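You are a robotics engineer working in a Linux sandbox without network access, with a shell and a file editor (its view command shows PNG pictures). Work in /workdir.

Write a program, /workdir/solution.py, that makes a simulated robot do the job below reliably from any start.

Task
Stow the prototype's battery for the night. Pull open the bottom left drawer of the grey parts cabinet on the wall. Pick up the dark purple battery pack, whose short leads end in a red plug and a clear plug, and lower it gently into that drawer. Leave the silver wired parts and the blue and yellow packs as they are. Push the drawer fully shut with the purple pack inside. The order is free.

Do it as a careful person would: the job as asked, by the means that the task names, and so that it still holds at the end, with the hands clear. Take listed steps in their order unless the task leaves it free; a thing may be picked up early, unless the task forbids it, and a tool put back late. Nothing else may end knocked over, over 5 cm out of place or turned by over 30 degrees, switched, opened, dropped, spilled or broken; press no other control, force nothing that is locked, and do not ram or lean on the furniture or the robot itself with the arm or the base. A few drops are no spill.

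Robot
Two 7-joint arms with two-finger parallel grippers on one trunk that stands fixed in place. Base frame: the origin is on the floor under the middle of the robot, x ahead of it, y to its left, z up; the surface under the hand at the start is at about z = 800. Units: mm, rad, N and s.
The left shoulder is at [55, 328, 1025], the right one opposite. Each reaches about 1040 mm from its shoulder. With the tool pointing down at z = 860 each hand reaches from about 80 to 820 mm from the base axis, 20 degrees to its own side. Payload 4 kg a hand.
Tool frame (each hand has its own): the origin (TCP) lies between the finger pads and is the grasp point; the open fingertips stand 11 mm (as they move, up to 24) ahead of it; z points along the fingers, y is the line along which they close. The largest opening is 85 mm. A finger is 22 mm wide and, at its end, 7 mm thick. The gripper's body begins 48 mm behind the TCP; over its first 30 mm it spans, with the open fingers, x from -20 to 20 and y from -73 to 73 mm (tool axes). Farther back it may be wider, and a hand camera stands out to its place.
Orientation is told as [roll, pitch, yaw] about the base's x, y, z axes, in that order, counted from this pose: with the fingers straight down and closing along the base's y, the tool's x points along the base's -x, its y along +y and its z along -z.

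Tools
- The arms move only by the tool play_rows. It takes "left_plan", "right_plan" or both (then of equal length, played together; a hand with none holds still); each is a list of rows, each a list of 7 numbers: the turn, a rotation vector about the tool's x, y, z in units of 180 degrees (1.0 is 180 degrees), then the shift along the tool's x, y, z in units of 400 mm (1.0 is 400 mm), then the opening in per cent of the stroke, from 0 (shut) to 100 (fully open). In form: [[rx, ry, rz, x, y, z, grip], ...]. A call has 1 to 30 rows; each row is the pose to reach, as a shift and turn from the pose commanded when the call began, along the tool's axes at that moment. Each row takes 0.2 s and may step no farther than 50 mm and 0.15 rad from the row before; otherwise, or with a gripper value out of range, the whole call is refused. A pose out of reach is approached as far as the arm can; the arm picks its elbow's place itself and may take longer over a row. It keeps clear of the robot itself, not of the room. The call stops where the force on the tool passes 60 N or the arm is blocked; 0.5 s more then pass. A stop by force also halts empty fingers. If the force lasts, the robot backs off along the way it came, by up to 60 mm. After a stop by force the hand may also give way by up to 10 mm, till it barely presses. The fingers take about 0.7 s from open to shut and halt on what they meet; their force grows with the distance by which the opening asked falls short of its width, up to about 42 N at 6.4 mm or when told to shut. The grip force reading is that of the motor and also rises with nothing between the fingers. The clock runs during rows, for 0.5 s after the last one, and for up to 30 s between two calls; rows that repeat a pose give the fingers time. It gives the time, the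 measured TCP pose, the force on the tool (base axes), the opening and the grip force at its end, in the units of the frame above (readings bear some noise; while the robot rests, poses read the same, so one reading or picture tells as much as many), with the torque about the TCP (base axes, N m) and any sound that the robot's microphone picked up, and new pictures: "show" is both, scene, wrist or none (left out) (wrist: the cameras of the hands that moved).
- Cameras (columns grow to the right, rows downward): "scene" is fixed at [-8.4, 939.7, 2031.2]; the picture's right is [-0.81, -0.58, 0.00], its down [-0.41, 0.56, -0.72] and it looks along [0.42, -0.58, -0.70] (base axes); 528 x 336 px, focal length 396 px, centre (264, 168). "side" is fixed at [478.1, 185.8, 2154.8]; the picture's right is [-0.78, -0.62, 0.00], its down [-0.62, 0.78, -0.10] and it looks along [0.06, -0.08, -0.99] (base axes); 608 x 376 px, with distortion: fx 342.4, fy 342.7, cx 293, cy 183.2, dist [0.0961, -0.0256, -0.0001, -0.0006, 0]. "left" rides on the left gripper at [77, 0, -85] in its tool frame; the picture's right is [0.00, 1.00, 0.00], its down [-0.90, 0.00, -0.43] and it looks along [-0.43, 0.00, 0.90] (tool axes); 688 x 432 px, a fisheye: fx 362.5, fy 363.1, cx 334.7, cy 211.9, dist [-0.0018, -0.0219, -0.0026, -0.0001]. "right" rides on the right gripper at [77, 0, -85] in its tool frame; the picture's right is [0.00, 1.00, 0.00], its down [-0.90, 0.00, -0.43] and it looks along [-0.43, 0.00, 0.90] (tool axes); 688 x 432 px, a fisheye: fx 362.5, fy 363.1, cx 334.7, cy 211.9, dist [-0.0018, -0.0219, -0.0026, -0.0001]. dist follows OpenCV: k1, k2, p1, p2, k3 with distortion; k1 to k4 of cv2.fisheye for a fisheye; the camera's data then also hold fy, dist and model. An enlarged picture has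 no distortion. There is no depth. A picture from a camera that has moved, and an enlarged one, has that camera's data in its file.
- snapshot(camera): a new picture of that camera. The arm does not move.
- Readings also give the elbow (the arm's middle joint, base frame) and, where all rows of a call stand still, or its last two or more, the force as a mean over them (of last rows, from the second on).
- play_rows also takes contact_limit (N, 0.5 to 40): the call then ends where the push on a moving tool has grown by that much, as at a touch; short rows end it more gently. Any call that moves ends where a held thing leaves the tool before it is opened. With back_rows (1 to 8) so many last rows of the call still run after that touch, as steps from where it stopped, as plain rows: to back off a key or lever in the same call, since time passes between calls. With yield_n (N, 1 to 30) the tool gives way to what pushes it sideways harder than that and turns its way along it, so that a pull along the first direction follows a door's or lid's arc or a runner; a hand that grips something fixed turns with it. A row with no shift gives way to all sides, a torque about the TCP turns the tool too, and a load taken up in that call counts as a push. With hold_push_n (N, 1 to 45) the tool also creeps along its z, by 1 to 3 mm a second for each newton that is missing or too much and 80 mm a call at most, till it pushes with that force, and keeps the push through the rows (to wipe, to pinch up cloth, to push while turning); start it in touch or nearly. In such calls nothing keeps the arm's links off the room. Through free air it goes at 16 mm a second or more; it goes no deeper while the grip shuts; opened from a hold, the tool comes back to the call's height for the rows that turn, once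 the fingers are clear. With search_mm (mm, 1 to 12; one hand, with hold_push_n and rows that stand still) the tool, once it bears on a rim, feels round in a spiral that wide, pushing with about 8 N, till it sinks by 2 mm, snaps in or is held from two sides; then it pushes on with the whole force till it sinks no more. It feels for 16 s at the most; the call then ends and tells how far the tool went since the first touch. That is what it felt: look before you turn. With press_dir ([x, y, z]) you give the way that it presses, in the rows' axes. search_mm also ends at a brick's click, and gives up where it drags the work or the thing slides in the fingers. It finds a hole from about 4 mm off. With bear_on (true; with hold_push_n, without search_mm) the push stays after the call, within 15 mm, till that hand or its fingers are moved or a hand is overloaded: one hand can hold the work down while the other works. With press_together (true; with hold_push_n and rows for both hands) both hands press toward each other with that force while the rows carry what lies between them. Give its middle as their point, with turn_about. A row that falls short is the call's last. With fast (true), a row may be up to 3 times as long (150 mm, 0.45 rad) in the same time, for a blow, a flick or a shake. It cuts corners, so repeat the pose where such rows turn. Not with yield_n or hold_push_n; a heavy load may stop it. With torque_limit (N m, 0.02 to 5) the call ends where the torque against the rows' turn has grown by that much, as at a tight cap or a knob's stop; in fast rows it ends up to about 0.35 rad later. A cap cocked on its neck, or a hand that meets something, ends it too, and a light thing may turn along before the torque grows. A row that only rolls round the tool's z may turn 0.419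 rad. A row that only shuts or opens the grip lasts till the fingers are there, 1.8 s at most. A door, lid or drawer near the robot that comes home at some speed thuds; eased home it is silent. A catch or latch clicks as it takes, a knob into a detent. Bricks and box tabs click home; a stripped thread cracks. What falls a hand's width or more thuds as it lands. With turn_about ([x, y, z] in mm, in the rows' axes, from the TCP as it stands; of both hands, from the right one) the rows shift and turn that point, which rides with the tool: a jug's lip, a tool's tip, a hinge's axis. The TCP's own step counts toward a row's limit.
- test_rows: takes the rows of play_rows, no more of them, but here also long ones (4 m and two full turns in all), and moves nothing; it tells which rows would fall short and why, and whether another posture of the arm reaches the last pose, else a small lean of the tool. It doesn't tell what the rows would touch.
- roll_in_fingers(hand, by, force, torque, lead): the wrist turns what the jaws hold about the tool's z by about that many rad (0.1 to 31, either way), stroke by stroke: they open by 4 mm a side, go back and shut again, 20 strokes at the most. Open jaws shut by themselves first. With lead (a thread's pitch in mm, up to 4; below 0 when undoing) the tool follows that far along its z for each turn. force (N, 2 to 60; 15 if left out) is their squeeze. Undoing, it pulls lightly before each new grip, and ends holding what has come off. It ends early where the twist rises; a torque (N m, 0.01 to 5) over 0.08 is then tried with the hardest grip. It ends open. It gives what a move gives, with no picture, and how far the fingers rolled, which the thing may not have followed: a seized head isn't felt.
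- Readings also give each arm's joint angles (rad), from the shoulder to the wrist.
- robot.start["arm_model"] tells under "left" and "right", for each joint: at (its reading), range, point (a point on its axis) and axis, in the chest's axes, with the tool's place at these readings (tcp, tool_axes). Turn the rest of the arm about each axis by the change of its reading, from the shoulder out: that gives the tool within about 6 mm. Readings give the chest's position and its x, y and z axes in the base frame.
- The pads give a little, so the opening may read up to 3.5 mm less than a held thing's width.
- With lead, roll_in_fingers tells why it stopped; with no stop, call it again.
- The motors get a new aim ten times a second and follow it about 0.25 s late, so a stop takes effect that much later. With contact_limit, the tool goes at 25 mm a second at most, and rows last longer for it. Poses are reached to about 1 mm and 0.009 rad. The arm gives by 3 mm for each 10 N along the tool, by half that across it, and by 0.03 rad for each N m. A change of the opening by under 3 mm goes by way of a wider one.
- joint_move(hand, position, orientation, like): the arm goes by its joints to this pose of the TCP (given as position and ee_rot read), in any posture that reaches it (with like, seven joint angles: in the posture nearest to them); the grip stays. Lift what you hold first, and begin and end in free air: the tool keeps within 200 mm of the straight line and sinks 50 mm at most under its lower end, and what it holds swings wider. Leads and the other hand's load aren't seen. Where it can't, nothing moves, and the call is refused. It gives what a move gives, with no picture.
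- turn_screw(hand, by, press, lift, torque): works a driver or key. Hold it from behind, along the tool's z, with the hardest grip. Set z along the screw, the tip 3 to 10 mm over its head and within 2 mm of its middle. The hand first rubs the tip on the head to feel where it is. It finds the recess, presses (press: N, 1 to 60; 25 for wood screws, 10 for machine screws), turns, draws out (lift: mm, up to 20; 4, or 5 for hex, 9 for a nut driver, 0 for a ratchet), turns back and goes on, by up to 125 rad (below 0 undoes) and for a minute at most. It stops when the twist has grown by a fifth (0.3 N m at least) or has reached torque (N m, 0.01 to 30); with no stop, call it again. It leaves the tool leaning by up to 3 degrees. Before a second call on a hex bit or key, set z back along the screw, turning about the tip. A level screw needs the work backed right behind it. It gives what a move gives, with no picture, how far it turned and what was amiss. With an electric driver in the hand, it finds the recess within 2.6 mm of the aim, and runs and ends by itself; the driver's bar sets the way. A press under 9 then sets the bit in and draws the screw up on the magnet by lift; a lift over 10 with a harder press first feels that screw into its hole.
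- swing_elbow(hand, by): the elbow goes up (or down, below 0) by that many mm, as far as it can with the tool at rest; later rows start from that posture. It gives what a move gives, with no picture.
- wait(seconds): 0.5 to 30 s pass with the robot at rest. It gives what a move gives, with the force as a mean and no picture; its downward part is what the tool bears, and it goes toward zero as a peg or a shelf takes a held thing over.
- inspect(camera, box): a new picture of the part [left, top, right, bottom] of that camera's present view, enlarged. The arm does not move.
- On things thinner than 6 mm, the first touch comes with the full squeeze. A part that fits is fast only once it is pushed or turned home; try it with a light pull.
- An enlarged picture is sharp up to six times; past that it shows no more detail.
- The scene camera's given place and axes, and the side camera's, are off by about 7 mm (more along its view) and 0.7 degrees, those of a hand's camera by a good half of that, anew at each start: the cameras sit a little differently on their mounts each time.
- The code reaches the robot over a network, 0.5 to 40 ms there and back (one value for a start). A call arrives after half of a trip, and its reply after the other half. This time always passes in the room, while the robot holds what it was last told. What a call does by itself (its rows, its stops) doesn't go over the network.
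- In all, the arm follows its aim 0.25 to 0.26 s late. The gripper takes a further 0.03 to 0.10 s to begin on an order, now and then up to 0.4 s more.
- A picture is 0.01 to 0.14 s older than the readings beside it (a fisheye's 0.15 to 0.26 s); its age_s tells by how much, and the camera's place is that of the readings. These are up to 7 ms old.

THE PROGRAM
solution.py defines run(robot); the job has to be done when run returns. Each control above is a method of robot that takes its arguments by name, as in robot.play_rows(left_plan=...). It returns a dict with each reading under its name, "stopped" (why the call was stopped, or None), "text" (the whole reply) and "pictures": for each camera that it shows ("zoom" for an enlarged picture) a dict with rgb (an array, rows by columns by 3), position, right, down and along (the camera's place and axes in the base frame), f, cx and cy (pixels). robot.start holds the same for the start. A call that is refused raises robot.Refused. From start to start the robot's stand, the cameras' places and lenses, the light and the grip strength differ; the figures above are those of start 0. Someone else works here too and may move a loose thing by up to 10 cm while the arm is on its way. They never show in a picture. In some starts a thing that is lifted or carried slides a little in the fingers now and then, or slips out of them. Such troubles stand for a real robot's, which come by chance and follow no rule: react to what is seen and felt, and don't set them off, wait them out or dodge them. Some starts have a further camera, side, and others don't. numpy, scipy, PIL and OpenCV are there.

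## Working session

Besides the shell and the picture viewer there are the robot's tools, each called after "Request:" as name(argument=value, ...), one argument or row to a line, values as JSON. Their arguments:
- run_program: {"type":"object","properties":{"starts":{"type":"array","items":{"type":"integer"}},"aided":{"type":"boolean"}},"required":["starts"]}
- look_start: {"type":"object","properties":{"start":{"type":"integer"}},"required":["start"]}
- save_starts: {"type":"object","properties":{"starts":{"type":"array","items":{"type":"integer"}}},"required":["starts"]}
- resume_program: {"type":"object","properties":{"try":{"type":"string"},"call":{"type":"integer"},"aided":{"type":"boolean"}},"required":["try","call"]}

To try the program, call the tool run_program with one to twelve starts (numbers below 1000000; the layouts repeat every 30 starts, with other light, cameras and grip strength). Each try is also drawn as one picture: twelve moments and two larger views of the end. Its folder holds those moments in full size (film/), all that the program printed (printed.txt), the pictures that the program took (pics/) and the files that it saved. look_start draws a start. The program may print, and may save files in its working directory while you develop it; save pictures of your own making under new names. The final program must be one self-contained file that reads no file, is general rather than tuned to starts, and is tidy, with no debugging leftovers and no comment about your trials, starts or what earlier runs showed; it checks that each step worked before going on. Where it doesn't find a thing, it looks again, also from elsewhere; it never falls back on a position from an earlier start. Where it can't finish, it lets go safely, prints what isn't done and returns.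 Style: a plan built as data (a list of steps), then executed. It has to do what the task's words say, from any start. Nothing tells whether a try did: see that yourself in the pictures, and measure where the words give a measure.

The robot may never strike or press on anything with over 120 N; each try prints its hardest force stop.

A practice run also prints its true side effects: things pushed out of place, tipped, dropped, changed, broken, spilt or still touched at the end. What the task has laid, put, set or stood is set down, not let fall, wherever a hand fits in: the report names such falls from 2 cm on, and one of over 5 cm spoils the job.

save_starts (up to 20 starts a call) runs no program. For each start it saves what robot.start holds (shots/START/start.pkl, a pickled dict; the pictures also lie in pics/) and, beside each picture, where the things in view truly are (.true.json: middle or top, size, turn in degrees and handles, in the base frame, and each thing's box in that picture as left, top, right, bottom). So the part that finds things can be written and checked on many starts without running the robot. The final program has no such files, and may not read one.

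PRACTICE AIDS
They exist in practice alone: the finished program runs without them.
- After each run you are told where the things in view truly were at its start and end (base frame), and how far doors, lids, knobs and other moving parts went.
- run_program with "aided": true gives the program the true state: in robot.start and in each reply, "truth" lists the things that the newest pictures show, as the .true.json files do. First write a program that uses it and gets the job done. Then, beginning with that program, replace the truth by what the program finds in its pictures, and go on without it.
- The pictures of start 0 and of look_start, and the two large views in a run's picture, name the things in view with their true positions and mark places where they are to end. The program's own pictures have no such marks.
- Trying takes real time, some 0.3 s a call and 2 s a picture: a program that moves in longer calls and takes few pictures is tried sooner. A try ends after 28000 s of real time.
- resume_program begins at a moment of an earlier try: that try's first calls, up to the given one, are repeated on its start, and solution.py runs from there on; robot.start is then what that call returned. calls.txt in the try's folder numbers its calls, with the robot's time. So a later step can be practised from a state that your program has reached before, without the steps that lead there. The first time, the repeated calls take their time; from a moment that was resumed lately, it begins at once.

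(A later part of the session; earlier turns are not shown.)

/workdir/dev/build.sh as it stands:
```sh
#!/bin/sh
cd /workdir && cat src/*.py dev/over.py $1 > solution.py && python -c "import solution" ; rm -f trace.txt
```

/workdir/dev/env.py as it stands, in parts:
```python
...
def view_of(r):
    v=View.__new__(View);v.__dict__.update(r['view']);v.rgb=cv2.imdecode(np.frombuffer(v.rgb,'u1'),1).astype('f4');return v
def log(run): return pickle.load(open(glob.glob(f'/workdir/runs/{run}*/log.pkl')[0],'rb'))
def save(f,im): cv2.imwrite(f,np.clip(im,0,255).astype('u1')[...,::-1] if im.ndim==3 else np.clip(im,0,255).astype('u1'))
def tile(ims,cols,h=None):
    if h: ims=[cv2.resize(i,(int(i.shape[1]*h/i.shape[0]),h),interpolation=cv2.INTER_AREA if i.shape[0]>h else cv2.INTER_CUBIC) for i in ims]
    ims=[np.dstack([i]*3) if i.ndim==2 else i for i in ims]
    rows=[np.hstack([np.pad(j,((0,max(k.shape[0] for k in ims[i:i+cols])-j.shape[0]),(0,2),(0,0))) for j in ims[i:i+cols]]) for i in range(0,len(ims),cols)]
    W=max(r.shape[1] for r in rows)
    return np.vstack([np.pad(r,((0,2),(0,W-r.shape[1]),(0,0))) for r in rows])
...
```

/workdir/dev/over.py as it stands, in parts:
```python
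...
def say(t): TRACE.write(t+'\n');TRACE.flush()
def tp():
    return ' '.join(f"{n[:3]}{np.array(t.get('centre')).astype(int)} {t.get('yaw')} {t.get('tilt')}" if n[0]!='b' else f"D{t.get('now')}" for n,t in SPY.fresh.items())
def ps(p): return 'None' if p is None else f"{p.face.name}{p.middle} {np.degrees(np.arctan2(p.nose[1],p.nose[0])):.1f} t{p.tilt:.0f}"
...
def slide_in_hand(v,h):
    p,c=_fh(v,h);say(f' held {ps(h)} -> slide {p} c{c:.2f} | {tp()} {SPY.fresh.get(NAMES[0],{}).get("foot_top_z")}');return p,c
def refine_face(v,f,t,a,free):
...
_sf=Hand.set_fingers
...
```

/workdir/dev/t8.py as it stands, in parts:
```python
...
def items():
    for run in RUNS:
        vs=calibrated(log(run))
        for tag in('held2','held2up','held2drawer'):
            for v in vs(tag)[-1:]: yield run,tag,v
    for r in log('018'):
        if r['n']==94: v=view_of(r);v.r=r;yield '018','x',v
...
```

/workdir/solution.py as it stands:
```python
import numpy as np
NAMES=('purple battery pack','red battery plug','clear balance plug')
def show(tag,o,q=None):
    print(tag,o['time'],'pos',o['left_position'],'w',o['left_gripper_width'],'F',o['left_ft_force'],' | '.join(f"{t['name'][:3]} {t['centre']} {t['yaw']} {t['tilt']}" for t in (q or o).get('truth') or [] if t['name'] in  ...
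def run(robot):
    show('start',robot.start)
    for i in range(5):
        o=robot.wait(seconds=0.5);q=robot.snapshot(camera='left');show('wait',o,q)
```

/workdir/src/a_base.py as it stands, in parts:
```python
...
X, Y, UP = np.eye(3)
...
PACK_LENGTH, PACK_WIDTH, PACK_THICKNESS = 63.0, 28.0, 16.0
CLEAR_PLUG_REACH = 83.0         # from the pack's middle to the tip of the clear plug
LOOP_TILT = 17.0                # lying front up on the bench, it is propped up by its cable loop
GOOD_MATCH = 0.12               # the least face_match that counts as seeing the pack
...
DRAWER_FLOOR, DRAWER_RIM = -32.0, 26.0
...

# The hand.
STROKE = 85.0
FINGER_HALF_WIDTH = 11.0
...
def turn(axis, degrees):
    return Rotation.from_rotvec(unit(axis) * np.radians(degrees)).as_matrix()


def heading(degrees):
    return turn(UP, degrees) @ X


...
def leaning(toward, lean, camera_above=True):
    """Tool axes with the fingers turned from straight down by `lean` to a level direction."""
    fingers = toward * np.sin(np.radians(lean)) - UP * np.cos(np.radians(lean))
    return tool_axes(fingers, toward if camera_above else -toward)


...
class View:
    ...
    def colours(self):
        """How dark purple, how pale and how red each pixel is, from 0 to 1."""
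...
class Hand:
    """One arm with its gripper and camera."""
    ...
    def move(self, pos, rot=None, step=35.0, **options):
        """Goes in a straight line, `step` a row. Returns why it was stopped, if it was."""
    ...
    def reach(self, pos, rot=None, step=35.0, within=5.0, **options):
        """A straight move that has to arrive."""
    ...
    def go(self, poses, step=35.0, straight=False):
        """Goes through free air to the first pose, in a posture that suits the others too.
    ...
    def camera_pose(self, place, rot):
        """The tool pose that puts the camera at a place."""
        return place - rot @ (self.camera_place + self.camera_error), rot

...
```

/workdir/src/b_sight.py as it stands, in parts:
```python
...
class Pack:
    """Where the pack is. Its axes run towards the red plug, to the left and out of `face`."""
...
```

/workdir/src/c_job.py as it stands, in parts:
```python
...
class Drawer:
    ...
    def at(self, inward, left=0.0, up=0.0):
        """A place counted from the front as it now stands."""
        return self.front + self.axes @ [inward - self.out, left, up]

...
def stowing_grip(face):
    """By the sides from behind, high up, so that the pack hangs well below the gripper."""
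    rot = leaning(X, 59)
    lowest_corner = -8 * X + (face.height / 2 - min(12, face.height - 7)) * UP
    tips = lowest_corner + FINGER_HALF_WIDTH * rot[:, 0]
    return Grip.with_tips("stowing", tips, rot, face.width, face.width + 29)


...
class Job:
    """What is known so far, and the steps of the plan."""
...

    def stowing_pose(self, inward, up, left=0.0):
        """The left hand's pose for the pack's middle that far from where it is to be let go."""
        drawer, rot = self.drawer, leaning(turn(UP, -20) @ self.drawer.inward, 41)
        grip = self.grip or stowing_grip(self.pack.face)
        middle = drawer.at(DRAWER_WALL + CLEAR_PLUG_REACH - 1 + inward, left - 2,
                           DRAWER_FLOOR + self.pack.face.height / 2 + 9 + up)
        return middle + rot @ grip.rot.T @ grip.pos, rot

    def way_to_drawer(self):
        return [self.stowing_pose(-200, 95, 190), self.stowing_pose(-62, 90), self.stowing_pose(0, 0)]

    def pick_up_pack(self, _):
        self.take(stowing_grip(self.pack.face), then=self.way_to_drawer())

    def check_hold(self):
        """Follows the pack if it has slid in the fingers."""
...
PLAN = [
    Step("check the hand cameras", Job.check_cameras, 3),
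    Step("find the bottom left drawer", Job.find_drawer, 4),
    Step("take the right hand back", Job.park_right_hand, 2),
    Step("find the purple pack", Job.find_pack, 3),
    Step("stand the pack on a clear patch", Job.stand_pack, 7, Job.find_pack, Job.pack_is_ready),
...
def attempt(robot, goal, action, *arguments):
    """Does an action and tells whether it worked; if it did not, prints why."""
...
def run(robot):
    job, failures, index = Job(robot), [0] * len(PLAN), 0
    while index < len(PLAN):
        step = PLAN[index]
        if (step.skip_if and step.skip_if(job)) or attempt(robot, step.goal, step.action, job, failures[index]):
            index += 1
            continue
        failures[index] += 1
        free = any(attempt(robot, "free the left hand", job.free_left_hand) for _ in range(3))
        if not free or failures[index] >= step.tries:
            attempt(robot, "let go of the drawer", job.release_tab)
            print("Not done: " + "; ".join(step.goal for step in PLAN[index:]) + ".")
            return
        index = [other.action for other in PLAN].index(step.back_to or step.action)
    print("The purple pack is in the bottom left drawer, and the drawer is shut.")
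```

Request:
resume_program(
  try="024_start27",
  call=92,
  aided=true,
)

```text
start 27: the program ran to its end; ended at 196 s after 10 calls; force stops 0; side effects: cabinet drawer1 is still touched; picture: runs/027_start27/film.png
truly, at the start (base frame, mm): bottom left parts cabinet drawer middle [955.0, 76.0, 1089.0], slid to 0.0 (shut 0.0, open 125.0); purple battery pack middle [619.0, 605.0, 843.0], turned -88.0 degrees; bottom left parts cabinet drawer inside top [956.0, 76.0, 1072.0], turned -90.0 degrees; parts dish middle [600.0, -295.0, 821.0], turned -90.0 degrees; bare spare frame middle [534.0, -130.0, 801.0], turned -20.0 degrees; red battery plug middle [608.0, 541.0, 846.0], turned 162.0 degrees; blue spare pack middle [620.0, 205.0, 808.0], turned 0.0 degrees
truly, at the end (base frame, mm): bottom left parts cabinet drawer middle [830.0, 76.0, 1089.0], slid to 124.8 (shut 0.0, open 125.0); purple battery pack middle [836.0, 75.0, 1086.0], turned -24.0 degrees; bottom left parts cabinet drawer inside top [832.0, 76.0, 1072.0], turned -90.0 degrees; clear balance plug middle [773.0, 109.0, 1085.0], turned -23.0 degrees; black sleeved pack cable middle [802.0, 80.0, 1099.0]; black balance lead middle [793.0, 94.0, 1076.0]; black balance lead middle [794.0, 94.0, 1078.0]; black balance lead middle [794.0, 95.0, 1080.0]; red balance lead middle [795.0, 95.0, 1082.0]; black pack lead middle [846.0, 79.0, 1079.0]; red pack lead middle [846.0, 80.0, 1079.0]; red battery plug middle [896.0, 51.0, 1093.0], turned 165.0 degrees; hex nut middle [913.0, 53.0, 1293.0], turned -100.0 degrees; red shrink sleeve middle [912.0, 4.0, 1293.0], turned -85.0 degrees; hex nut middle [913.0, 76.0, 1293.0], turned -78.0 degrees; red shrink sleeve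 middle [912.0, -20.0, 1293.0], turned -77.0 degrees
truly, parts that move: bottom left parts cabinet drawer slides from 0 (shut) to 125 (open) mm: 0 at the start, 0 to 124.8 on the way, 124.8 at the end; third left parts cabinet drawer slides from 0 (shut) to 125 (open) mm: 0 at the start, 0 to 0 on the way, 0 at the end; bottom second parts cabinet drawer slides from 0 (shut) to 125 (open) mm: 0 at the start, 0 to 0 on the way, 0 at the end; third second parts cabinet drawer slides from 0 (shut) to 125 (open) mm: 0 at the start, 0 to 0 on the way, 0 at the end; second left parts cabinet drawer slides from 0 (shut) to 125 (open) mm: 0 at the start, 0 to 0 on the way, 0 at the end
start 191.1 pos [768.2, 37.9, 1200.9] w 85.0 F [-0.4, 0.2, 0.0] pur [836.0, 75.0, 1086.0] -24.0 90 | cle [773.0, 109.0, 1085.0] -23.0 65 | red [896.0, 51.0, 1093.0] 166.0 103
wait 192.1 pos [768.4, 37.8, 1201.0] w 85.0 F [-0.1, 0.6, 0.0] pur [836.0, 75.0, 1086.0] -24.0 90 | cle [773.0, 109.0, 1085.0] -24.0 65 | red [896.0, 51.0, 1093.0] 166.0 103
wait 193.2 pos [768.3, 37.8, 1201.1] w 85.0 F [-0.7, 0.0, -1.1] pur [836.0, 75.0, 1086.0] -24.0 90 | cle [773.0, 109.0, 1085.0] -23.0 65 | red [896.0, 51.0, 1093.0] 166.0 103
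wait 194.2 pos [768.3, 37.8, 1201.0] w 85.0 F [1.1, -0.3, 0.0] pur [836.0, 75.0, 1086.0] -24.0 90 | cle [773.0, 109.0, 1085.0] -23.0 65 | red [896.0, 51.0, 1093.0] 166.0 103
wait 195.3 pos [768.3, 37.8, 1201.0] w 85.0 F [-0.6, -0.1, -0.1] pur [836.0, 75.0, 1086.0] -24.0 90 | cle [773.0, 109.0, 1085.0] -23.0 65 | red [896.0, 51.0, 1093.0] 165.0 103
wait 196.3 pos [768.3, 37.8, 1201.1] w 85.0 F [0.7, 0.3, 0.3] pur [836.0, 75.0, 1086.0] -24.0 90 | cle [773.0, 109.0, 1085.0] -23.0 65 | red [896.0, 51.0, 1093.0] 165.0 103
```

```bash
cd /workdir && cp dev/baseline_024.py solution.py; for d in runs/01[7-9]* runs/02[0-3]*; do [ -f $d/trace.txt ] || continue; echo "$d $(grep -h 'before fingers\|fit_pack \[ *8[0-9][0-9]' $d/trace.txt | sed 's/.*D124\.[0-9]//; s/  */ /g; s/red\[.*//' | tr '\n' ';' | cut -c1-260)"; done
```

```text
runs/017_start12 
runs/018_start12  pur[ 837 74 1086] -19.0 90 cle[ 771 103 1086] -19.0 64 ;
runs/019_start13  pur[ 844 74 1097] -16.0 91 cle[ 781 98 1122] -16.0 44 ; pur[ 834 66 1087] -24.0 80 cle[ 771 100 1088] -45.0 64 ; pur[ 834 67 1086] -25.0 90 cle[ 772 102 1086] -28.0 64 ;
runs/019_start14  pur[ 846 75 1094] -15.0 90 cle[ 782 99 1116] -15.0 47 ; pur[ 840 75 1086] -22.0 90 cle[ 776 108 1086] -22.0 64 ; pur[ 840 75 1086] -22.0 89 cle[ 776 107 1086] -23.0 64 ;
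runs/019_start15  pur[ 844 74 1097] -16.0 91 cle[ 781 99 1119] -15.0 46 ; pur[ 835 69 1087] -24.0 79 cle[ 772 103 1088] -45.0 64 ; pur[ 835 68 1087] -25.0 78 cle[ 772 103 1089] -48.0 63 ;
runs/019_start16  pur[ 846 75 1097] -16.0 91 cle[ 782 99 1119] -15.0 47 ; pur[ 835 70 1087] -25.0 72 cle[ 772 105 1090] -57.0 64 ; pur[ 835 71 1087] -24.0 76 cle[ 772 105 1089] -50.0 64 ;
runs/020_start17  pur[ 843 74 1096] -21.0 91 cle[ 782 104 1118] -20.0 47 ; pur[ 846 74 1093] -20.0 90 cle[ 783 103 1110] -20.0 50 ; pur[ 839 73 1086] -26.0 89 cle[ 777 109 1086] -28.0 64 ;
runs/020_start18  pur[ 842 73 1096] -21.0 90 cle[ 781 103 1119] -20.0 46 ; pur[ 842 73 1093] -20.0 90 cle[ 780 102 1113] -20.0 49 ; pur[ 837 65 1083] -35.0 14 cle[ 778 105 1088] -97.0 81 ;
runs/020_start19  pur[372 215 810] -132.0 171; pur[ 843 72 1098] -20.0 90 cle[ 782 100 1123] -20.0 44 ; pur[ 843 72 1094] -20.0 91 cle[ 780 101 1111] -20.0 50 ; pur[ 836 67 1087] -21.0 75 cle[ 771 97 1089] -51.0 64 ;
runs/020_start20  pur[ 842 73 1096] -20.0 90 cle[ 781 102 1120] -20.0 46 ; pur[ 843 74 1093] -20.0 90 cle[ 780 104 1111] -20.0 50 ; pur[ 837 73 1086] -25.0 90 cle[ 775 109 1086] -25.0 64 ;
runs/021_start19  pur[ 839 75 1097] -21.0 91 cle[ 781 105 1127] 4.0 40 ; pur[ 834 71 1086] -27.0 90 cle[ 774 109 1087] 7.0 64 ;
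runs/021_start21  pur[ 843 72 1097] -21.0 91 cle[ 783 101 1123] -20.0 43 ; pur[ 834 61 1086] -23.0 90 cle[ 771 94 1086] -23.0 64 ;
runs/021_start22  pur[ 844 74 1094] -21.0 90 cle[ 782 104 1116] -20.0 47 ; pur[ 837 75 1086] -25.0 90 cle[ 774 109 1086] -24.0 64 ;
runs/021_start23  pur[ 844 72 1096] -21.0 90 cle[ 782 101 1118] -21.0 47 ; pur[ 835 72 1086] -26.0 90 cle[ 774 109 1085] -26.0 65 ;
runs/022_start24 
runs/022_start25 
runs/023_start24  pur[ 843 75 1094] -21.0 91 cle[ 782 105 1116] -20.0 47 ; pur[ 838 75 1086] -25.0 90 cle[ 775 109 1085] -24.0 64 ;
runs/023_start25  pur[ 844 74 1096] -20.0 90 cle[ 783 103 1118] -20.0 46 ; pur[ 837 72 1086] -23.0 89 cle[ 773 105 1086] -24.0 64 ;
```

```bash
cd /workdir && for r in 017 018 019 020 021; do d=$(ls -d runs/${r}* | head -1); echo "## $d"; sed -n '/def lower_pack/,/def check_stowed/p' $d/solution.py | tail -16 | head -14; done | cut -c1-150
```

```text
## runs/017_start12
        for inward, up in ((-45, 42), (-20, 30), (0, 24)):
            pose = self.stowing_pose(inward, up)
            for _ in range(3):
                if not hand.move(*pose, step=4, contact_limit=3) or not self.holds_pack():
                    break
            if np.linalg.norm(hand.pos - pose[0]) > 6 or not self.holds_pack():
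                raise StepFailed("the pack met something on its way into the drawer")
        hand.move(*self.stowing_pose(0, -6), step=3, contact_limit=2.5)
        if hand.pos[2] > self.stowing_pose(0, 9)[0][2] or not self.holds_pack():
            raise StepFailed("the pack did not get down to the drawer's floor")
        self.expected = self.held_pack()
        hand.set_fingers(self.grip.width + 6)
        self.grip = self.pack = None
        hand.move(hand.pos + 45 * UP - 15 * self.drawer.inward, step=10)
## runs/018_start12
        for inward, up in ((-45, 42), (-20, 30), (0, 24)):
            pose = self.stowing_pose(inward, up)
            for _ in range(3):
                if not hand.move(*pose, step=4, contact_limit=3) or not self.holds_pack():
                    break
            if np.linalg.norm(hand.pos - pose[0]) > 6 or not self.holds_pack():
                raise StepFailed("the pack met something on its way into the drawer")
        hand.move(*self.stowing_pose(0, -6), step=3, contact_limit=2.5)
        if hand.pos[2] > self.stowing_pose(0, 9)[0][2] or not self.holds_pack():
            raise StepFailed("the pack did not get down to the drawer's floor")
        self.expected = self.held_pack()
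        hand.set_fingers(self.grip.width + 6)
        self.grip = self.pack = None
        hand.move(hand.pos + 45 * UP - 15 * self.drawer.inward, step=10)
## runs/019_start13
            for _ in range(3):
                if not hand.move(*pose, step=4, contact_limit=3) or not self.holds_pack():
                    break
            if np.linalg.norm(hand.pos - pose[0]) > 6 or not self.holds_pack():
                raise StepFailed("the pack met something on its way into the drawer")
        touched = hand.move(*self.stowing_pose(0, -12), step=2, contact_limit=2.5)
        if not touched or hand.pos[2] > self.stowing_pose(0, 18)[0][2] or not self.holds_pack():
            raise StepFailed("the pack did not get down to the drawer's floor")
        self.expected = self.held_pack()
        hand.set_fingers(hand.width - 0.7)    # in this light grip it swivels down flat
        hand.move(hand.pos - 9 * UP, step=1.5, contact_limit=4)
        hand.set_fingers(self.grip.width + 6)
        self.grip = self.pack = None
        hand.move(hand.pos + 45 * UP - 15 * self.drawer.inward, step=10)
## runs/020_start17
            for _ in range(3):
                if not hand.move(*pose, step=4, contact_limit=3) or not self.holds_pack():
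                    break
            if np.linalg.norm(hand.pos - pose[0]) > 6 or not self.holds_pack():
                raise StepFailed("the pack met something on its way into the drawer")
        touched = hand.move(*self.stowing_pose(0, -12), step=2, contact_limit=2.5)
        if not touched or hand.pos[2] > self.stowing_pose(0, 18)[0][2] or not self.holds_pack():
            raise StepFailed("the pack did not get down to the drawer's floor")
        self.expected = self.held_pack()
        hand.set_fingers(hand.width - 3.3)    # in this lighter grip it swivels down flat
        hand.move(hand.pos - 10 * UP, step=1.5, contact_limit=8)
        hand.set_fingers(self.grip.width + 6)
        self.grip = self.pack = None
        hand.move(hand.pos + 45 * UP - 15 * self.drawer.inward, step=10)
## runs/021_start19
        for inward, up in ((-45, 42), (-20, 30), (0, 24)):
            pose = self.stowing_pose(inward, up)
            for _ in range(3):
                if not hand.move(*pose, step=4, contact_limit=3) or not self.holds_pack():
                    break
            if np.linalg.norm(hand.pos - pose[0]) > 6 or not self.holds_pack():
                raise StepFailed("the pack met something on its way into the drawer")
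        touched = hand.move(*self.stowing_pose(0, -12), step=2, contact_limit=2.5)
        if not touched or hand.pos[2] > self.stowing_pose(0, 18)[0][2] or not self.holds_pack():
            raise StepFailed("the pack did not get down to the drawer's floor")
        self.expected = self.held_pack()
        hand.set_fingers(self.grip.width + 6)
        self.grip = self.pack = None
        hand.move(hand.pos + 45 * UP - 15 * self.drawer.inward, step=10)
```

```bash
cd /workdir && python - <<'E'
import re
a=open('src/a_base.py').read();c=open('src/c_job.py').read()
a=a.replace('''CLEAR_PLUG_REACH = 83.0         # from the pack's middle to the tip of the clear plug
''','''CLEAR_PLUG_TIP = np.array([-80.0, 6.0, -13.0])    # its lowest point, from the standing pack's middle
''')
a=a.replace('''# The hand.
''','''# With its plugs the pack just fits along the drawer's diagonal.
STOW_PLACE = (79.5, -6.5)       # of its middle, inward and to the left
STOW_YAW = -25.0
STOW_TILT = 13.0                # nose down, as it goes in
STOW_LEAN = 41.0                # of the hand, from straight down
STOW_GAP = 6.0

# The hand.
''')
c=c.replace("    rot = leaning(X, 59)\n","    rot = leaning(X, STOW_LEAN + STOW_TILT)\n")
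old=c[c.index("    def stowing_pose"):c.index("    def pick_up_pack")]
new='''    def stowing_pose(self, inward, up, left=0.0):
        """The left hand's pose, that far from the one where the pack's nose meets the floor."""
        drawer, face = self.drawer, self.pack.face
        grip = self.grip or stowing_grip(face)
        resting = drawer.axes @ turn(UP, STOW_YAW)
        nose_edge = np.array([PACK_LENGTH / 2, 0, -face.height / 2])
        middle = drawer.at(STOW_PLACE[0] + inward, STOW_PLACE[1] + left, DRAWER_FLOOR + face.height / 2 + up)
        middle += resting @ (nose_edge - turn(Y, STOW_TILT) @ nose_edge)
        rot = leaning(resting[:, 0], STOW_LEAN)
        return middle + rot @ grip.rot.T @ grip.pos, rot

    def way_to_drawer(self):
        return [self.stowing_pose(-200, 95, 190), self.stowing_pose(-62, 90, 8), self.stowing_pose(0, 0)]

'''
c=c.replace(old,new)
c=c.replace('''        for inward, up in ((-45, 42), (-20, 30), (0, 24)):
            pose = self.stowing_pose(inward, up)
''','''        for offset in WAY_IN:
            pose = self.stowing_pose(*offset)
''')
c=c.replace("hand.set_fingers(self.grip.width + 6)","hand.set_fingers(self.grip.width + STOW_GAP)")
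a=a.replace("STOW_GAP = 6.0\n","STOW_GAP = 6.0\nWAY_IN = ((-45, 50, 8), (-20, 39, 6), (0, 32, 0))\n")
a=a.replace('''CLEAR_PLUG_TIP = np.array([-80.0, 6.0, -13.0])    # its lowest point, from the standing pack's middle
''','')
open('src/a_base.py','w').write(a);open('src/c_job.py','w').write(c)
E
cat > dev/scen_cycle.py <<'E'

# scenario: stow, fish the pack out by its loop, lay it on the bench, again
import random,os
VARIANTS={
 'A':dict(STOW_PLACE=(79.5,0.),STOW_YAW=-20.,STOW_TILT=18.,STOW_GAP=6.,WAY_IN=((-45,42,0),(-20,30,0),(0,24,0))),
 'C':dict(STOW_PLACE=(79.5,-6.5),STOW_YAW=-25.,STOW_TILT=13.,STOW_GAP=6.,WAY_IN=((-45,50,8),(-20,39,6),(0,32,0))),
 'D':dict(STOW_PLACE=(79.5,-6.5),STOW_YAW=-25.,STOW_TILT=13.,STOW_GAP=2.,WAY_IN=((-45,50,8),(-20,39,6),(0,32,0)))}
exec(open('/dev/null').read())
CYCLES=6;PICK='ACD'
NAMES=NAMES+('black sleeved pack cable',)
def tp():
    return ' '.join(f"{n[:3]}{np.array(t.get('centre')).astype(int)} {t.get('yaw')} {t.get('tilt')}" for n,t in SPY.fresh.items() if n[0]!='b')
def peek(tag,h):
    o=SPY.snapshot(camera='left');f=SPY.fresh.get(NAMES[0],{}).get('foot_top_z');say(f'@{tag} z{h.pos[2]:.1f} F{h.force} {tp()} {f}')
def set_fingers(h,w):
    if SPY.step=='lower_pack': peek('before',h)
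    _sf(h,w)
    if SPY.step=='lower_pack': peek('after',h)
Hand.set_fingers=set_fingers
def print(*a): say(' '.join(map(str,a)))
_Job=Job;JOB=[]
def fish(job):
    h,d=job.left,job.drawer
    rot=leaning(turn(UP,-8)@d.inward,40)
    h.go([(d.at(-130,195,110),rot),h.camera_pose(d.at(15,10,215),rot)]);h.reach(*h.camera_pose(d.at(15,10,215),rot));peek('rest',h)
    p=SPY.fresh.get(NAMES[0]);c=SPY.fresh.get(NAMES[4])
    if not p or not c or p['centre'][0]<760 or p['centre'][2]<1084.5: return False
    tips=np.array(c['centre'])+[4,0,3.5]
    h.asked_width=20;pos=tips-24*rot[:,2]
    h.reach(pos+45*UP,rot,within=2);h.move(pos,rot,step=3,contact_limit=5);h.set_fingers(0)
    say(f'@pinch w{h.width}')
    h.move(h.pos+35*UP,step=6);h.move(h.pos+[-10,0,60],step=8);h.move(h.pos+[-40,0,40],step=10);peek('lifted',h)
    p=SPY.fresh.get(NAMES[0])
    if h.width<1 or not p or p['centre'][2]<1130: return False
    h.move(np.array([600,250,1240.]),step=20);h.move(np.array([370,330,1100.]),step=20)
    rot=leaning(heading(random.choice([0,-30,-60,-100])),50)
    h.move(np.array([370,330,930.]),rot,step=20);h.move(np.array([370,330,835.]),step=4,contact_limit=2);h.set_fingers(40);h.move(h.pos+120*UP)
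    job.expected=Pack(np.array([390,310,814.]),np.eye(3),FRONT);job.pack=None;job.tries_at_standing=0
    return True
def _run(robot):
    job=Job(robot);first=0;v=random.randrange(len(PICK))
    for cycle in range(CYCLES):
        name=PICK[(v+cycle)%len(PICK)];globals().update(VARIANTS[name]);say(f'@@ cycle {cycle} variant {name}')
        failures,index=[0]*len(PLAN),first
        while index<10:
            step=PLAN[index]
            if (step.skip_if and step.skip_if(job)) or attempt(robot,step.goal,step.action,job,failures[index]): index+=1;continue
            failures[index]+=1
            free=any(attempt(robot,'free the left hand',job.free_left_hand) for _ in range(3))
            if not free or failures[index]>=step.tries: say('@gave up');return
            index=[o.action for o in PLAN].index(step.back_to or step.action)
        first=3;SPY.step='fish'
        try:
            if not fish(job): say('@cannot fish');return
        except (StepFailed,robot.Refused) as e: say(f'@fish failed {e}');return
E
sed -i "/^exec(open('\/dev\/null')/d" dev/scen_cycle.py; dev/build.sh dev/scen_cycle.py
```

```text
(no output)
```

Request:
run_program(
  starts=[30,31],
  aided=true,
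)

```text
start 30: the program ran to its end; ended at 1305 s after 687 calls; force stops 0; side effects: cabinet drawer1 is still touched; picture: runs/028_start30/film.png
truly, at the start (base frame, mm): bottom left parts cabinet drawer middle [955.0, 76.0, 1089.0], slid to 0.0 (shut 0.0, open 125.0); purple battery pack middle [619.0, 605.0, 843.0], turned -88.0 degrees; bottom left parts cabinet drawer inside top [956.0, 76.0, 1072.0], turned -90.0 degrees; parts dish middle [600.0, -295.0, 821.0], turned -90.0 degrees; bare spare frame middle [534.0, -130.0, 801.0], turned -20.0 degrees; red battery plug middle [608.0, 541.0, 846.0], turned 162.0 degrees; blue spare pack middle [620.0, 205.0, 808.0], turned 0.0 degrees
truly, at the end (base frame, mm): bottom left parts cabinet drawer middle [830.0, 76.0, 1089.0], slid to 124.6 (shut 0.0, open 125.0); purple battery pack middle [836.0, 65.0, 1082.0], turned -33.0 degrees; bottom left parts cabinet drawer inside top [832.0, 76.0, 1072.0], turned -90.0 degrees; black balance lead middle [791.0, 83.0, 1086.0]; clear balance plug middle [774.0, 102.0, 1079.0], turned 30.0 degrees; black balance lead middle [792.0, 83.0, 1084.0]; black balance lead middle [794.0, 85.0, 1083.0]; red balance lead middle [795.0, 86.0, 1082.0]; black sleeved pack cable middle [818.0, 96.0, 1089.0]; red pack lead middle [838.0, 55.0, 1074.0]; black pack lead middle [838.0, 55.0, 1075.0]; red battery plug middle [895.0, 40.0, 1076.0], turned 77.0 degrees; hex nut middle [913.0, 76.0, 1293.0], turned -78.0 degrees; hex nut middle [913.0, 99.0, 1293.0], turned -103.0 degrees; hex nut middle [913.0, 53.0, 1293.0], turned -100.0 degrees; red shrink sleeve middle [912.0, 4.0, 1293.0], turned -85.0 degrees
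truly, parts that move: bottom left parts cabinet drawer slides from 0 (shut) to 125 (open) mm: 0 at the start, 0 to 124.8 on the way, 124.6 at the end; parts scale tare button slides from 0 (shut) to 2 (open) mm: -0 at the start, -0 to -0 on the way, -0 at the end; programmer start key slides from 0 (shut) to 2 (open) mm: -0 at the start, -0 to -0 on the way, -0 at the end; programmer press arm turns from 0 (shut) to 100 (open) degrees: 100 at the start, 100 to 100 on the way, 100 at the end; third third parts cabinet drawer slides from 0 (shut) to 125 (open) mm: 0 at the start, 0 to 0 on the way, 0 at the end; bottom third parts cabinet drawer slides from 0 (shut) to 125 (open) mm: 0 at the start, 0 to 0 on the way, 0 at the end; sensor tester start key slides from 0 (shut) to 2 (open) mm: -0 at the start, -0 to -0 on the way, -0 at the end; sensor tester press arm turns from 0 (shut) to 100 (open) degrees: 100 at the start, 100 to 100 on the way, 100 at the end

start 31: the program ran to its end; ended at 1642 s after 837 calls; force stops 0; side effects: cabinet drawer1 is still touched; picture: runs/028_start31/film.png
truly, at the start (base frame, mm): bottom left parts cabinet drawer middle [955.0, 76.0, 1089.0], slid to 0.0 (shut 0.0, open 125.0); purple battery pack middle [619.0, 605.0, 843.0], turned -88.0 degrees; bottom left parts cabinet drawer inside top [956.0, 76.0, 1072.0], turned -90.0 degrees; parts dish middle [600.0, -295.0, 821.0], turned -90.0 degrees; bare spare frame middle [534.0, -130.0, 801.0], turned -20.0 degrees; red battery plug middle [608.0, 541.0, 846.0], turned 162.0 degrees; blue spare pack middle [620.0, 205.0, 808.0], turned 0.0 degrees
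truly, at the end (base frame, mm): bottom left parts cabinet drawer middle [830.0, 76.0, 1089.0], slid to 124.7 (shut 0.0, open 125.0); purple battery pack middle [383.0, 283.0, 816.0], turned -97.0 degrees; bottom left parts cabinet drawer inside top [832.0, 76.0, 1072.0], turned -90.0 degrees; black sleeved pack cable middle [373.0, 316.0, 826.0]; clear balance plug middle [397.0, 353.0, 818.0], turned -135.0 degrees; red balance lead middle [391.0, 328.0, 813.0]; black balance lead middle [391.0, 328.0, 811.0]; black balance lead middle [392.0, 329.0, 809.0]; black balance lead middle [392.0, 329.0, 808.0]; black pack lead middle [392.0, 274.0, 805.0]; red pack lead middle [393.0, 274.0, 804.0]; spare distance sensor middle [904.0, -21.0, 1074.0], turned -90.0 degrees; red battery plug middle [376.0, 217.0, 804.0], turned 162.0 degrees; spare bus hub board middle [956.0, 75.0, 1147.0], turned 0.0 degrees; third left parts cabinet drawer middle [955.0, 76.0, 1162.0], slid to 0.0 (shut 0.0, open 125.0); bottom second parts cabinet drawer middle [955.0, -21.0, 1089.0], slid to 0.0 (shut 0.0, open 125.0)
truly, parts that move: bottom left parts cabinet drawer slides from 0 (shut) to 125 (open) mm: 0 at the start, 0 to 124.8 on the way, 124.7 at the end; parts scale tare button slides from 0 (shut) to 2 (open) mm: -0 at the start, -0 to -0 on the way, -0 at the end; programmer start key slides from 0 (shut) to 2 (open) mm: -0 at the start, -0 to -0 on the way, -0 at the end; programmer press arm turns from 0 (shut) to 100 (open) degrees: 100 at the start, 100 to 100 on the way, 100 at the end; third third parts cabinet drawer slides from 0 (shut) to 125 (open) mm: 0 at the start, 0 to 0 on the way, 0 at the end; bottom third parts cabinet drawer slides from 0 (shut) to 125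 (open) mm: 0 at the start, 0 to 0 on the way, 0 at the end; third right parts cabinet drawer slides from 0 (shut) to 125 (open) mm: 0 at the start, 0 to 0 on the way, 0 at the end; sensor tester start key slides from 0 (shut) to 2 (open) mm: -0 at the start, -0 to -0 on the way, -0 at the end
```

```bash
cd /workdir; cat > dev/cyc.sh <<'E'
#!/bin/sh
for d in "$@"; do echo "#### $d"; grep '^@\|^Could\|stopped:' $d/trace.txt | grep -v '^@pinch\|^@lifted' | sed 's/  */ /g; s/\.0 / /g; s/\[ /[/g' | cut -c1-150; done
E
chmod +x dev/cyc.sh; dev/cyc.sh runs/028*
```

```text
#### runs/028_start30
@@ cycle 0 variant C
 [50] stopped: stopped in row 19 (left hand): the held thing left the tool; the commanded pose 
Could not stand the pack on a clear patch: the left hand was stopped in row 19 (left hand): the held thing left the tool.
@before z1122.2 F[-0.8 0. -0.3] pur[841 64 1092] -25 91 cle[780 99 1107] -24 52 red[898 42 1104] 116 119 [1072.0, 1112.0]
@after z1122.2 F[-0.6 1. -0.4] pur[834 65 1086] -28 90 cle[773 103 1086] -29 64 red[894 40 1093] 172 102 [1072.0, 1100.0]
@rest z1201.3 F[0.7 0.5 0. ] pur[834 65 1086] -28 90 cle[773 103 1086] -28 64 red[894 40 1093] 173 103 [1072.0, 1100.0]
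@@ cycle 1 variant D
Could not pick the pack up: the fingers closed to 20 mm, not on the pack.
 [206] stopped: stopped in row 7 (left hand): the held thing left the tool; the commanded pose i
Could not pick the pack up: the left hand was stopped in row 7 (left hand): the held thing left the tool.
@before z1132.5 F[0.5 0.4 1.2] pur[840 68 1097] -26 90 cle[784 102 1127] -25 40 red[896 43 1075] -37 83 [1072.0, 1123.0]
@after z1132.4 F[0.1 0.4 -1.1] pur[832 59 1086] -28 90 cle[772 98 1086] -29 64 red[895 39 1094] 176 104 [1072.0, 1100.0]
@rest z1204.4 F[0.4 0.2 0.6] pur[832 59 1086] -28 90 cle[772 98 1086] -29 64 red[894 39 1093] 176 104 [1072.0, 1100.0]
@@ cycle 2 variant A
@before z1131.9 F[-0.8 0.4 0. ] pur[841 73 1097] -21 90 cle[782 102 1126] -20 41 red[897 51 1076] -19 84 [1072.0, 1122.0]
@after z1131.8 F[0. -0.3 0.1] pur[837 71 1086] -26 89 cle[776 108 1086] -28 64 red[896 45 1092] 166 101 [1072.0, 1100.0]
@rest z1199.6 F[0.3 -0.8 -0.4] pur[837 72 1086] -27 90 cle[776 109 1086] -27 64 red[896 45 1093] 171 103 [1072.0, 1100.0]
@@ cycle 3 variant C
 [432] stopped: stopped in row 14 (left hand): the held thing left the tool; the commanded pose 
Could not lower the pack into the drawer: the left hand was stopped in row 14 (left hand): the held thing left the tool.
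@before z1126 F[-0.3 0.2 0.7] pur[841 65 1094] -25 90 cle[782 100 1113] -25 49 red[898 43 1100] 102 114 [1072.0, 1116.0]
@after z1126.2 F[-0.8 -0.1 0.3] pur[838 68 1086] -29 90 cle[778 108 1086] -30 64 red[896 40 1094] 168 105 [1072.0, 1100.0]
@rest z1203.2 F[-0.1 -1. -0.9] pur[833 70 1086] -28 90 cle[772 109 1085] -27 65 red[892 43 1093] 174 103 [1072.0, 1100.0]
@@ cycle 4 variant D
 [581] stopped: stopped in row 8 (left hand): the held thing left the tool; the commanded pose i
Could not pick the pack up: the left hand was stopped in row 8 (left hand): the held thing left the tool.
 [607] stopped: stopped in row 8 (left hand): the held thing left the tool; the commanded pose i
Could not lower the pack into the drawer: the left hand was stopped in row 8 (left hand): the held thing left the tool.
@before z1128.8 F[0.9 0.7 0.5] pur[838 64 1095] -26 91 cle[778 96 1119] -46 49 red[897 42 1097] 123 109 [1072.0, 1119.0]
@after z1128.8 F[0.9 -0.1 0.5] pur[832 61 1086] -29 90 cle[770 99 1086] -63 68 red[894 39 1094] 174 105 [1072.0, 1100.0]
Could not see that the pack lies inside: the pack does not lie on the drawer's floor.
@rest z1204.1 F[-0.1 0.2 -0.2] pur[836 65 1082] -33 171 cle[774 102 1079] 30 99 red[895 40 1076] 77 90 [1072.0, 1092.0]
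@cannot fish
#### runs/028_start31
@@ cycle 0 variant A
@before z1128.5 F[-0.7 0.9 0.2] pur[843 71 1096] -21 90 cle[783 100 1123] -20 42 red[897 46 1075] -55 84 [1072.0, 1121.0]
@after z1128.5 F[0. -0.2 0.2] pur[836 73 1086] -25 90 cle[774 109 1086] -26 64 red[896 48 1093] 166 104 [1072.0, 1100.0]
@rest z1209.2 F[-0.3 -0.4 0.1] pur[836 73 1086] -25 90 cle[774 109 1086] -25 64 red[896 48 1092] 170 103 [1072.0, 1100.0]
@@ cycle 1 variant C
 [143] stopped: stopped in row 7 (left hand): the held thing left the tool; the commanded pose i
Could not lower the pack into the drawer: the left hand was stopped in row 7 (left hand): the held thing left the tool.
 [188] stopped: stopped in row 8 (left hand): the held thing left the tool; the commanded pose i
Could not pick the pack up: the left hand was stopped in row 8 (left hand): the held thing left the tool.
@before z1126.6 F[-1.4 0. 1.6] pur[841 65 1094] -26 90 cle[782 99 1114] -25 48 red[898 43 1101] 102 116 [1072.0, 1116.0]
@after z1126.2 F[-0.2 -0.6 0.3] pur[835 65 1086] -28 90 cle[775 104 1086] -29 64 red[895 40 1093] 169 103 [1072.0, 1100.0]
@rest z1210.1 F[0.3 0.1 0.1] pur[835 65 1086] -28 90 cle[775 104 1086] -29 64 red[895 40 1093] 167 104 [1072.0, 1100.0]
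@@ cycle 2 variant D
@before z1124.5 F[-0.6 0. 0.8] pur[839 64 1094] -26 90 cle[780 100 1114] -25 48 red[898 42 1094] 90 105 [1072.0, 1116.0]
@after z1124.9 F[-0.4 0.4 1.2] pur[833 64 1086] -27 88 cle[772 103 1086] -31 64 red[894 40 1092] 172 102 [1072.0, 1100.0]
@rest z1211.3 F[0.7 0.7 0.2] pur[833 65 1086] -27 90 cle[772 103 1086] -28 64 red[893 40 1093] 169 103 [1072.0, 1100.0]
@@ cycle 3 variant A
 [348] stopped: stopped in row 7 (left hand): the held thing left the tool; the commanded pose i
Could not lower the pack into the drawer: the left hand was stopped in row 7 (left hand): the held thing left the tool.
Could not see how the pack stands: the pack does not stand ready to be taken to the open drawer.
 [394] stopped: stopped in row 9 (left hand): the held thing left the tool; the commanded pose i
Could not stand the pack on a clear patch: the left hand was stopped in row 9 (left hand): the held thing left the tool.
 [436] stopped: stopped in row 12 (left hand): the held thing left the tool; the commanded pose 
Could not lower the pack into the drawer: the left hand was stopped in row 12 (left hand): the held thing left the tool.
@before z1129.8 F[-0.3 1. 0.2] pur[840 74 1096] -21 90 cle[780 103 1121] -20 44 red[897 51 1076] -24 83 [1072.0, 1120.0]
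@after z1129.8 F[-0.5 -1. -0.2] pur[838 73 1086] -25 89 cle[775 109 1086] -27 64 red[896 46 1091] 150 100 [1072.0, 1100.0]
@rest z1210.4 F[-1. -0.1 0.2] pur[837 73 1086] -25 89 cle[775 109 1086] -27 64 red[896 47 1092] 153 101 [1072.0, 1100.0]
@@ cycle 4 variant C
 [580] stopped: stopped in row 9 (left hand): the held thing left the tool; the commanded pose i
Could not stand the pack on a clear patch: the left hand was stopped in row 9 (left hand): the held thing left the tool.
@before z1132.9 F[0.6 0.1 0.5] pur[835 67 1097] -26 91 cle[778 101 1124] -25 42 red[891 43 1076] -24 82 [1072.0, 1122.0]
@after z1132.9 F[0.4 0.2 0.4] pur[832 69 1086] -27 90 cle[771 106 1086] -28 64 red[890 41 1094] 164 104 [1072.0, 1100.0]
@rest z1209.9 F[-0.3 -0.2 0.2] pur[832 69 1086] -27 90 cle[771 106 1085] -27 65 red[891 42 1093] 170 103 [1072.0, 1100.0]
@@ cycle 5 variant D
 [693] stopped: stopped in row 11 (left hand): the held thing left the tool; the commanded pose 
Could not lower the pack into the drawer: the left hand was stopped in row 11 (left hand): the held thing left the tool.
Could not see how the pack stands: the pack does not stand ready to be taken to the open drawer.
@before z1129.3 F[-0.6 0.2 0.9] pur[838 68 1095] -25 91 cle[780 102 1119] -25 45 red[896 43 1076] -26 83 [1072.0, 1119.0]
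@after z1128.8 F[0.7 0.1 -0.1] pur[833 68 1086] -30 90 cle[773 108 1086] -31 64 red[891 40 1094] 165 104 [1072.0, 1100.0]
@rest z1212.1 F[0. 0.8 0.3] pur[833 68 1086] -29 90 cle[773 108 1086] -31 64 red[891 40 1094] 164 104 [1072.0, 1100.0]
```

```bash
cd /workdir && for d in runs/028*; do echo $d; awk '/held thing left/{getline a; sub(/ F.*/,"",a); s=a; w=1; next} w&&/fit_pack/{sub(/ cle.*/,""); gsub(/  */," "); gsub(/  */," ",s); print s " =>" $0; w=0}' $d/trace.txt; done; grep -n -A12 "see that the pack lies inside" runs/028_start30/trace.txt | grep "fit_pack\|Could" | tail -3 | cut -c1-200;  tail -12 runs/028_start30/trace.txt | grep fit_pack | cut -c1-200; grep -B8 "closed to 20" runs/028_start30/trace.txt | cut -c1-190
```

```text
runs/028_start30
== [50] 100.2s free the left hand => fit_pack [342.4 289. 830. ] -> back[420.6 343.2 808.2] -71.9 t12 m-0.28 | pur[423 336 810] -73.0 171 red[454 280 804] 39.0 92
== [206] 410.4s free the left hand => fit_pack [347.4 285.4 830. ] -> spine[345.6 301.3 814. ] -138.9 t0 m0.49 | pur[345 301 814] -139.0 90 red[298 256 822] 53.0 103
== [432] 841.0s free the left hand => fit_pack [ 836.1 75. 1093.9] -> None m0.00 | pur[473 234 811] -122.0 15
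== [581] 1132.8s free the left hand => fit_pack [349.7 287.1 830. ] -> spine[350.8 305.1 814. ] -147.8 t0 m0.49 | pur[350 305 814] -147.0 90 red[297 267 822] 50.0 104
== [607] 1167.7s free the left hand => fit_pack [441.3 283.4 830. ] -> back[394.4 301.5 808. ] -131.3 t0 m1.00 | pur[393 301 810] -131.0 171
runs/028_start31
== [143] 280.0s free the left hand => fit_pack [470.1 272.2 830. ] -> back[421.7 285.8 808. ] -40.7 t0 m0.65 | pur[421 287 810] -39.0 171 red[477 254 805] 70.0 92
== [188] 358.1s free the left hand => fit_pack [367.8 344.2 830. ] -> spine[389.6 345. 814. ] 107.0 t0 m0.53 | pur[388 346 814] 107.0 89 red[366 407 822] -62.0 104
== [348] 646.9s free the left hand => fit_pack [471.8 272.9 830. ] -> back[397.5 278. 809.5] -40.3 t35 m0.29 | pur[387 284 810] -29.0 171 red[447 259 804] 78.0 91
== [394] 748.0s free the left hand => fit_pack [340.1 340.2 830. ] -> front[339.5 334.7 812.8] -3.7 t0 m0.49 | pur[338 334 812] -4.0 16 red[402 323 816] -111.0 85
== [436] 824.7s free the left hand => fit_pack [ 836.2 74.3 1097. ] -> None m0.00 | pur[472 408 812] 66.0 16
== [580] 1120.2s free the left hand => fit_pack [349.6 415.3 830. ] -> back[360.7 418.9 808. ] -55.4 t0 m0.86 | pur[359 421 810] -56.0 171 red[405 376 805] 56.0 92
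== [693] 1357.2s free the left hand => fit_pack [ 836.4 74.1 1097. ] -> None m0.00 | pur[538 378 814] 75.0 149
646- fit_pack [ 836.5   74.8 1093.9] -> back[ 845.6   61.6 1071.4] -28.6 t32 m0.69 | pur[ 836   65 1082] -32.0 171 cle[ 774  102 1079] 30.0 99 red[ 895   40 1076] 77.0 90
648:Could not see that the pack lies inside: the pack does not lie on the drawer's floor.
657- fit_pack [ 836.5   74.8 1093.9] -> front[ 856.    55.5 1076.6] -29.5 t0 m0.46 | pur[ 836   65 1082] -32.0 171 cle[ 774  102 1079] 30.0 99 red[ 895   40 1076] 77.0 90
 fit_pack [ 836.5   74.8 1093.9] -> front[ 856.    55.5 1076.6] -29.5 t0 m0.46 | pur[ 836   65 1082] -32.0 171 cle[ 774  102 1079] 30.0 99 red[ 895   40 1076] 77.0 90
      [175] l [296.  341.4 942. ] w85.2 F[-0.4  0.3  0. ] q[-1.1  0.4 -1.   2.   0.1  1.2  2.3] el1409.4 
 fit_pack [337.8 291.5 814. ] -> spine[340.2 292.  814.2] -131.3 t0 m0.26 | pur[347 285 816] -132.0 48 cle[397 336 820] 175.0 67 red[307 232 804] 137.0 84
== [176] 364.6s pick the pack up
      [178] l [364.  319.2 945.1] w45.2 F[ 1.  -0.7 -0.2] q[-0.9  0.9 -0.9  1.6 -0.   1.6  2.3] el1284.6 
      [179] l [364.3 321.6 871. ] w45.2 F[-0.5 -0.1 -0.9] q[-0.8  1.  -0.8  1.6  0.1  1.4  2.3] el1242.5 
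 last look spine[341.7 291.9 814.2] -130.7 t0 m0.13 | pur[347 285 816] -132.0 48 cle[397 336 820] 175.0 67 red[307 232 804] 137.0 84
      [181] l [357.4 306.7 840.1] w45.2 F[ 0.  -0.5  0. ] q[-0.8  1.1 -0.8  1.7  0.1  1.3  2.3] el1229.3 
      [182] l [358.5 305.9 843.6] w20.1 F[ 1.8 -1.4  9.3] q[-0.8  1.1 -0.8  1.7  0.1  1.3  2.3] el1229.4 
Could not pick the pack up: the fingers closed to 20 mm, not on the pack.
```

```bash
cd /workdir && cat dev/t4.py dev/ev1.py; python - <<'E'
exec(open('dev/env.py').read())
L=log('028_start30');M=log('028_start31')
def pick(L,lo,hi): return [r for r in L if lo<=r['n']<=hi]
for name,l,lo in(('30',L,50),('30',L,165),('30',L,660),('31',M,348)):
    print(name,[(r['n'],r['tag']) for r in pick(l,lo,lo+30)])
E
```

```text
exec(open('dev/env.py').read())
L=log(sys.argv[1]);ns=[int(a) for a in sys.argv[2:]]
ims=[]
for r in L:
    if r['n'] in ns:
        v=view_of(r);print(r['n'],r['tag'],v.rgb.shape);ims+= [v.rgb,v.colours[...,[2,1,0]]*255]
save('view/a.png',tile(ims,4,380))
exec(open('/workdir/dev/env.py').read())
for run in RUNS:
    vs=calibrated(log(run));t=time.time()
    if 'w' in sys.argv[1]:
        P=find_labels(vs('wall'));t1=time.time()-t
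        low=P[P[:,2]<P[:,2].min()+30];g=low[low[:,1].argmax()]
        sl=np.polyfit(P[:,1],P[:,0],1)[0]
        Q=np.array([fit_label(vs('wall'),p,np.eye(3),[12,5,5])[0] for p in low]);s2=np.polyfit(Q[:,1],Q[:,0],1)[0]
        lab,c=fit_label(vs('tab'),g,np.eye(3),[24,12,12])
        print(run,len(P),g,'yaw',np.degrees([sl,s2]).round(2),Q[:,0].mean().round(1),'|',lab-[881,76,1086],round(c,2),fit_tab_height(vs('tab'),lab,np.eye(3)).round(1),round(t1,2),round(time.time()-t,2))
    for tag in('cradle','edge') if 'p' in sys.argv[1] else ():
        v=vs(tag);v=[v[0],v[2],v[4]] if len(v)==5 else v[:3]
        if not v: continue
        k=v[0].r['truth']['purple battery pack'];t=time.time()
        p=fit_pack(v,np.array(k['centre'])+[8,-10,15])
        print('      ',tag,p.face.name,p.middle-k['centre'],round((np.degrees(np.arctan2(p.nose[1],p.nose[0]))-k['yaw']+180)%360-180,1),'tilt',p.tilt.round(1),k['tilt'],'m',face_match(v,p.face,p.top,p.axes).round(2),round(time.time()-t,1))
30 [(57, 'find_pack'), (59, 'find_pack'), (61, 'find_pack'), (65, 'find_pack'), (67, 'find_pack'), (69, 'find_pack'), (74, 'stand_pack')]
30 [(166, 'find_pack'), (168, 'find_pack'), (172, 'check_ready'), (174, 'check_ready'), (176, 'check_ready'), (180, 'pick_up_pack'), (188, 'find_pack'), (190, 'find_pack'), (192, 'find_pack'), (195, 'check_ready')]
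30 [(666, 'check_stowed'), (668, 'check_stowed'), (670, 'check_stowed'), (677, 'find_pack'), (679, 'find_pack'), (681, 'find_pack')]
31 [(352, 'find_pack'), (354, 'find_pack'), (356, 'find_pack'), (359, 'find_pack'), (361, 'find_pack'), (363, 'find_pack'), (368, 'stand_pack')]
```

```bash
cd /workdir && python - <<'E'
exec(open('dev/env.py').read())
L=log('028_start30');M=log('028_start31')
ims=[]
for l,ns in((L,(65,67,69)),(L,(666,668,670)),(M,(359,361,363))):
    vs=[view_of(r) for r in l if r['n'] in ns]
    ims+=[v.rgb for v in vs]+[vs[1].colours[...,[2,1,0]]*255]
save('view/a.png',tile(ims,4,400))
E
grep -n fit_pack runs/028_start30/trace.txt | sed -n 2,3p | cut -c1-170;  grep -A22 "348\] stopped" runs/028_start31/trace.txt | grep fit_pack | cut -c1-170
```

```text
57: fit_pack [342.4 289.  830. ] -> back[420.6 343.2 808.2] -71.9 t12 m-0.28 | pur[423 336 810] -73.0 171 red[454 280 804] 39.0 92 cle[402 404 805] -9.0 97
63: fit_pack [420.6 343.2 808.2] -> back[422.3 339.  808.1] -72.2 t8 m1.05 | pur[423 336 810] -73.0 171 red[454 280 804] 39.0 92 cle[402 404 805] -9.0 97
 fit_pack [471.8 272.9 830. ] -> back[397.5 278.  809.5] -40.3 t35 m0.29 | pur[387 284 810] -29.0 171 red[447 259 804] 78.0 91 cle[325 319 805] 34.0 97
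 fit_pack [397.5 278.  809.5] -> back[392.4 257.  808. ] 47.9 t0 m0.96 | pur[393 258 810] 48.0 171 cle[345 205 805] 112.0 97 red[430 312 804] 156.0 91
```

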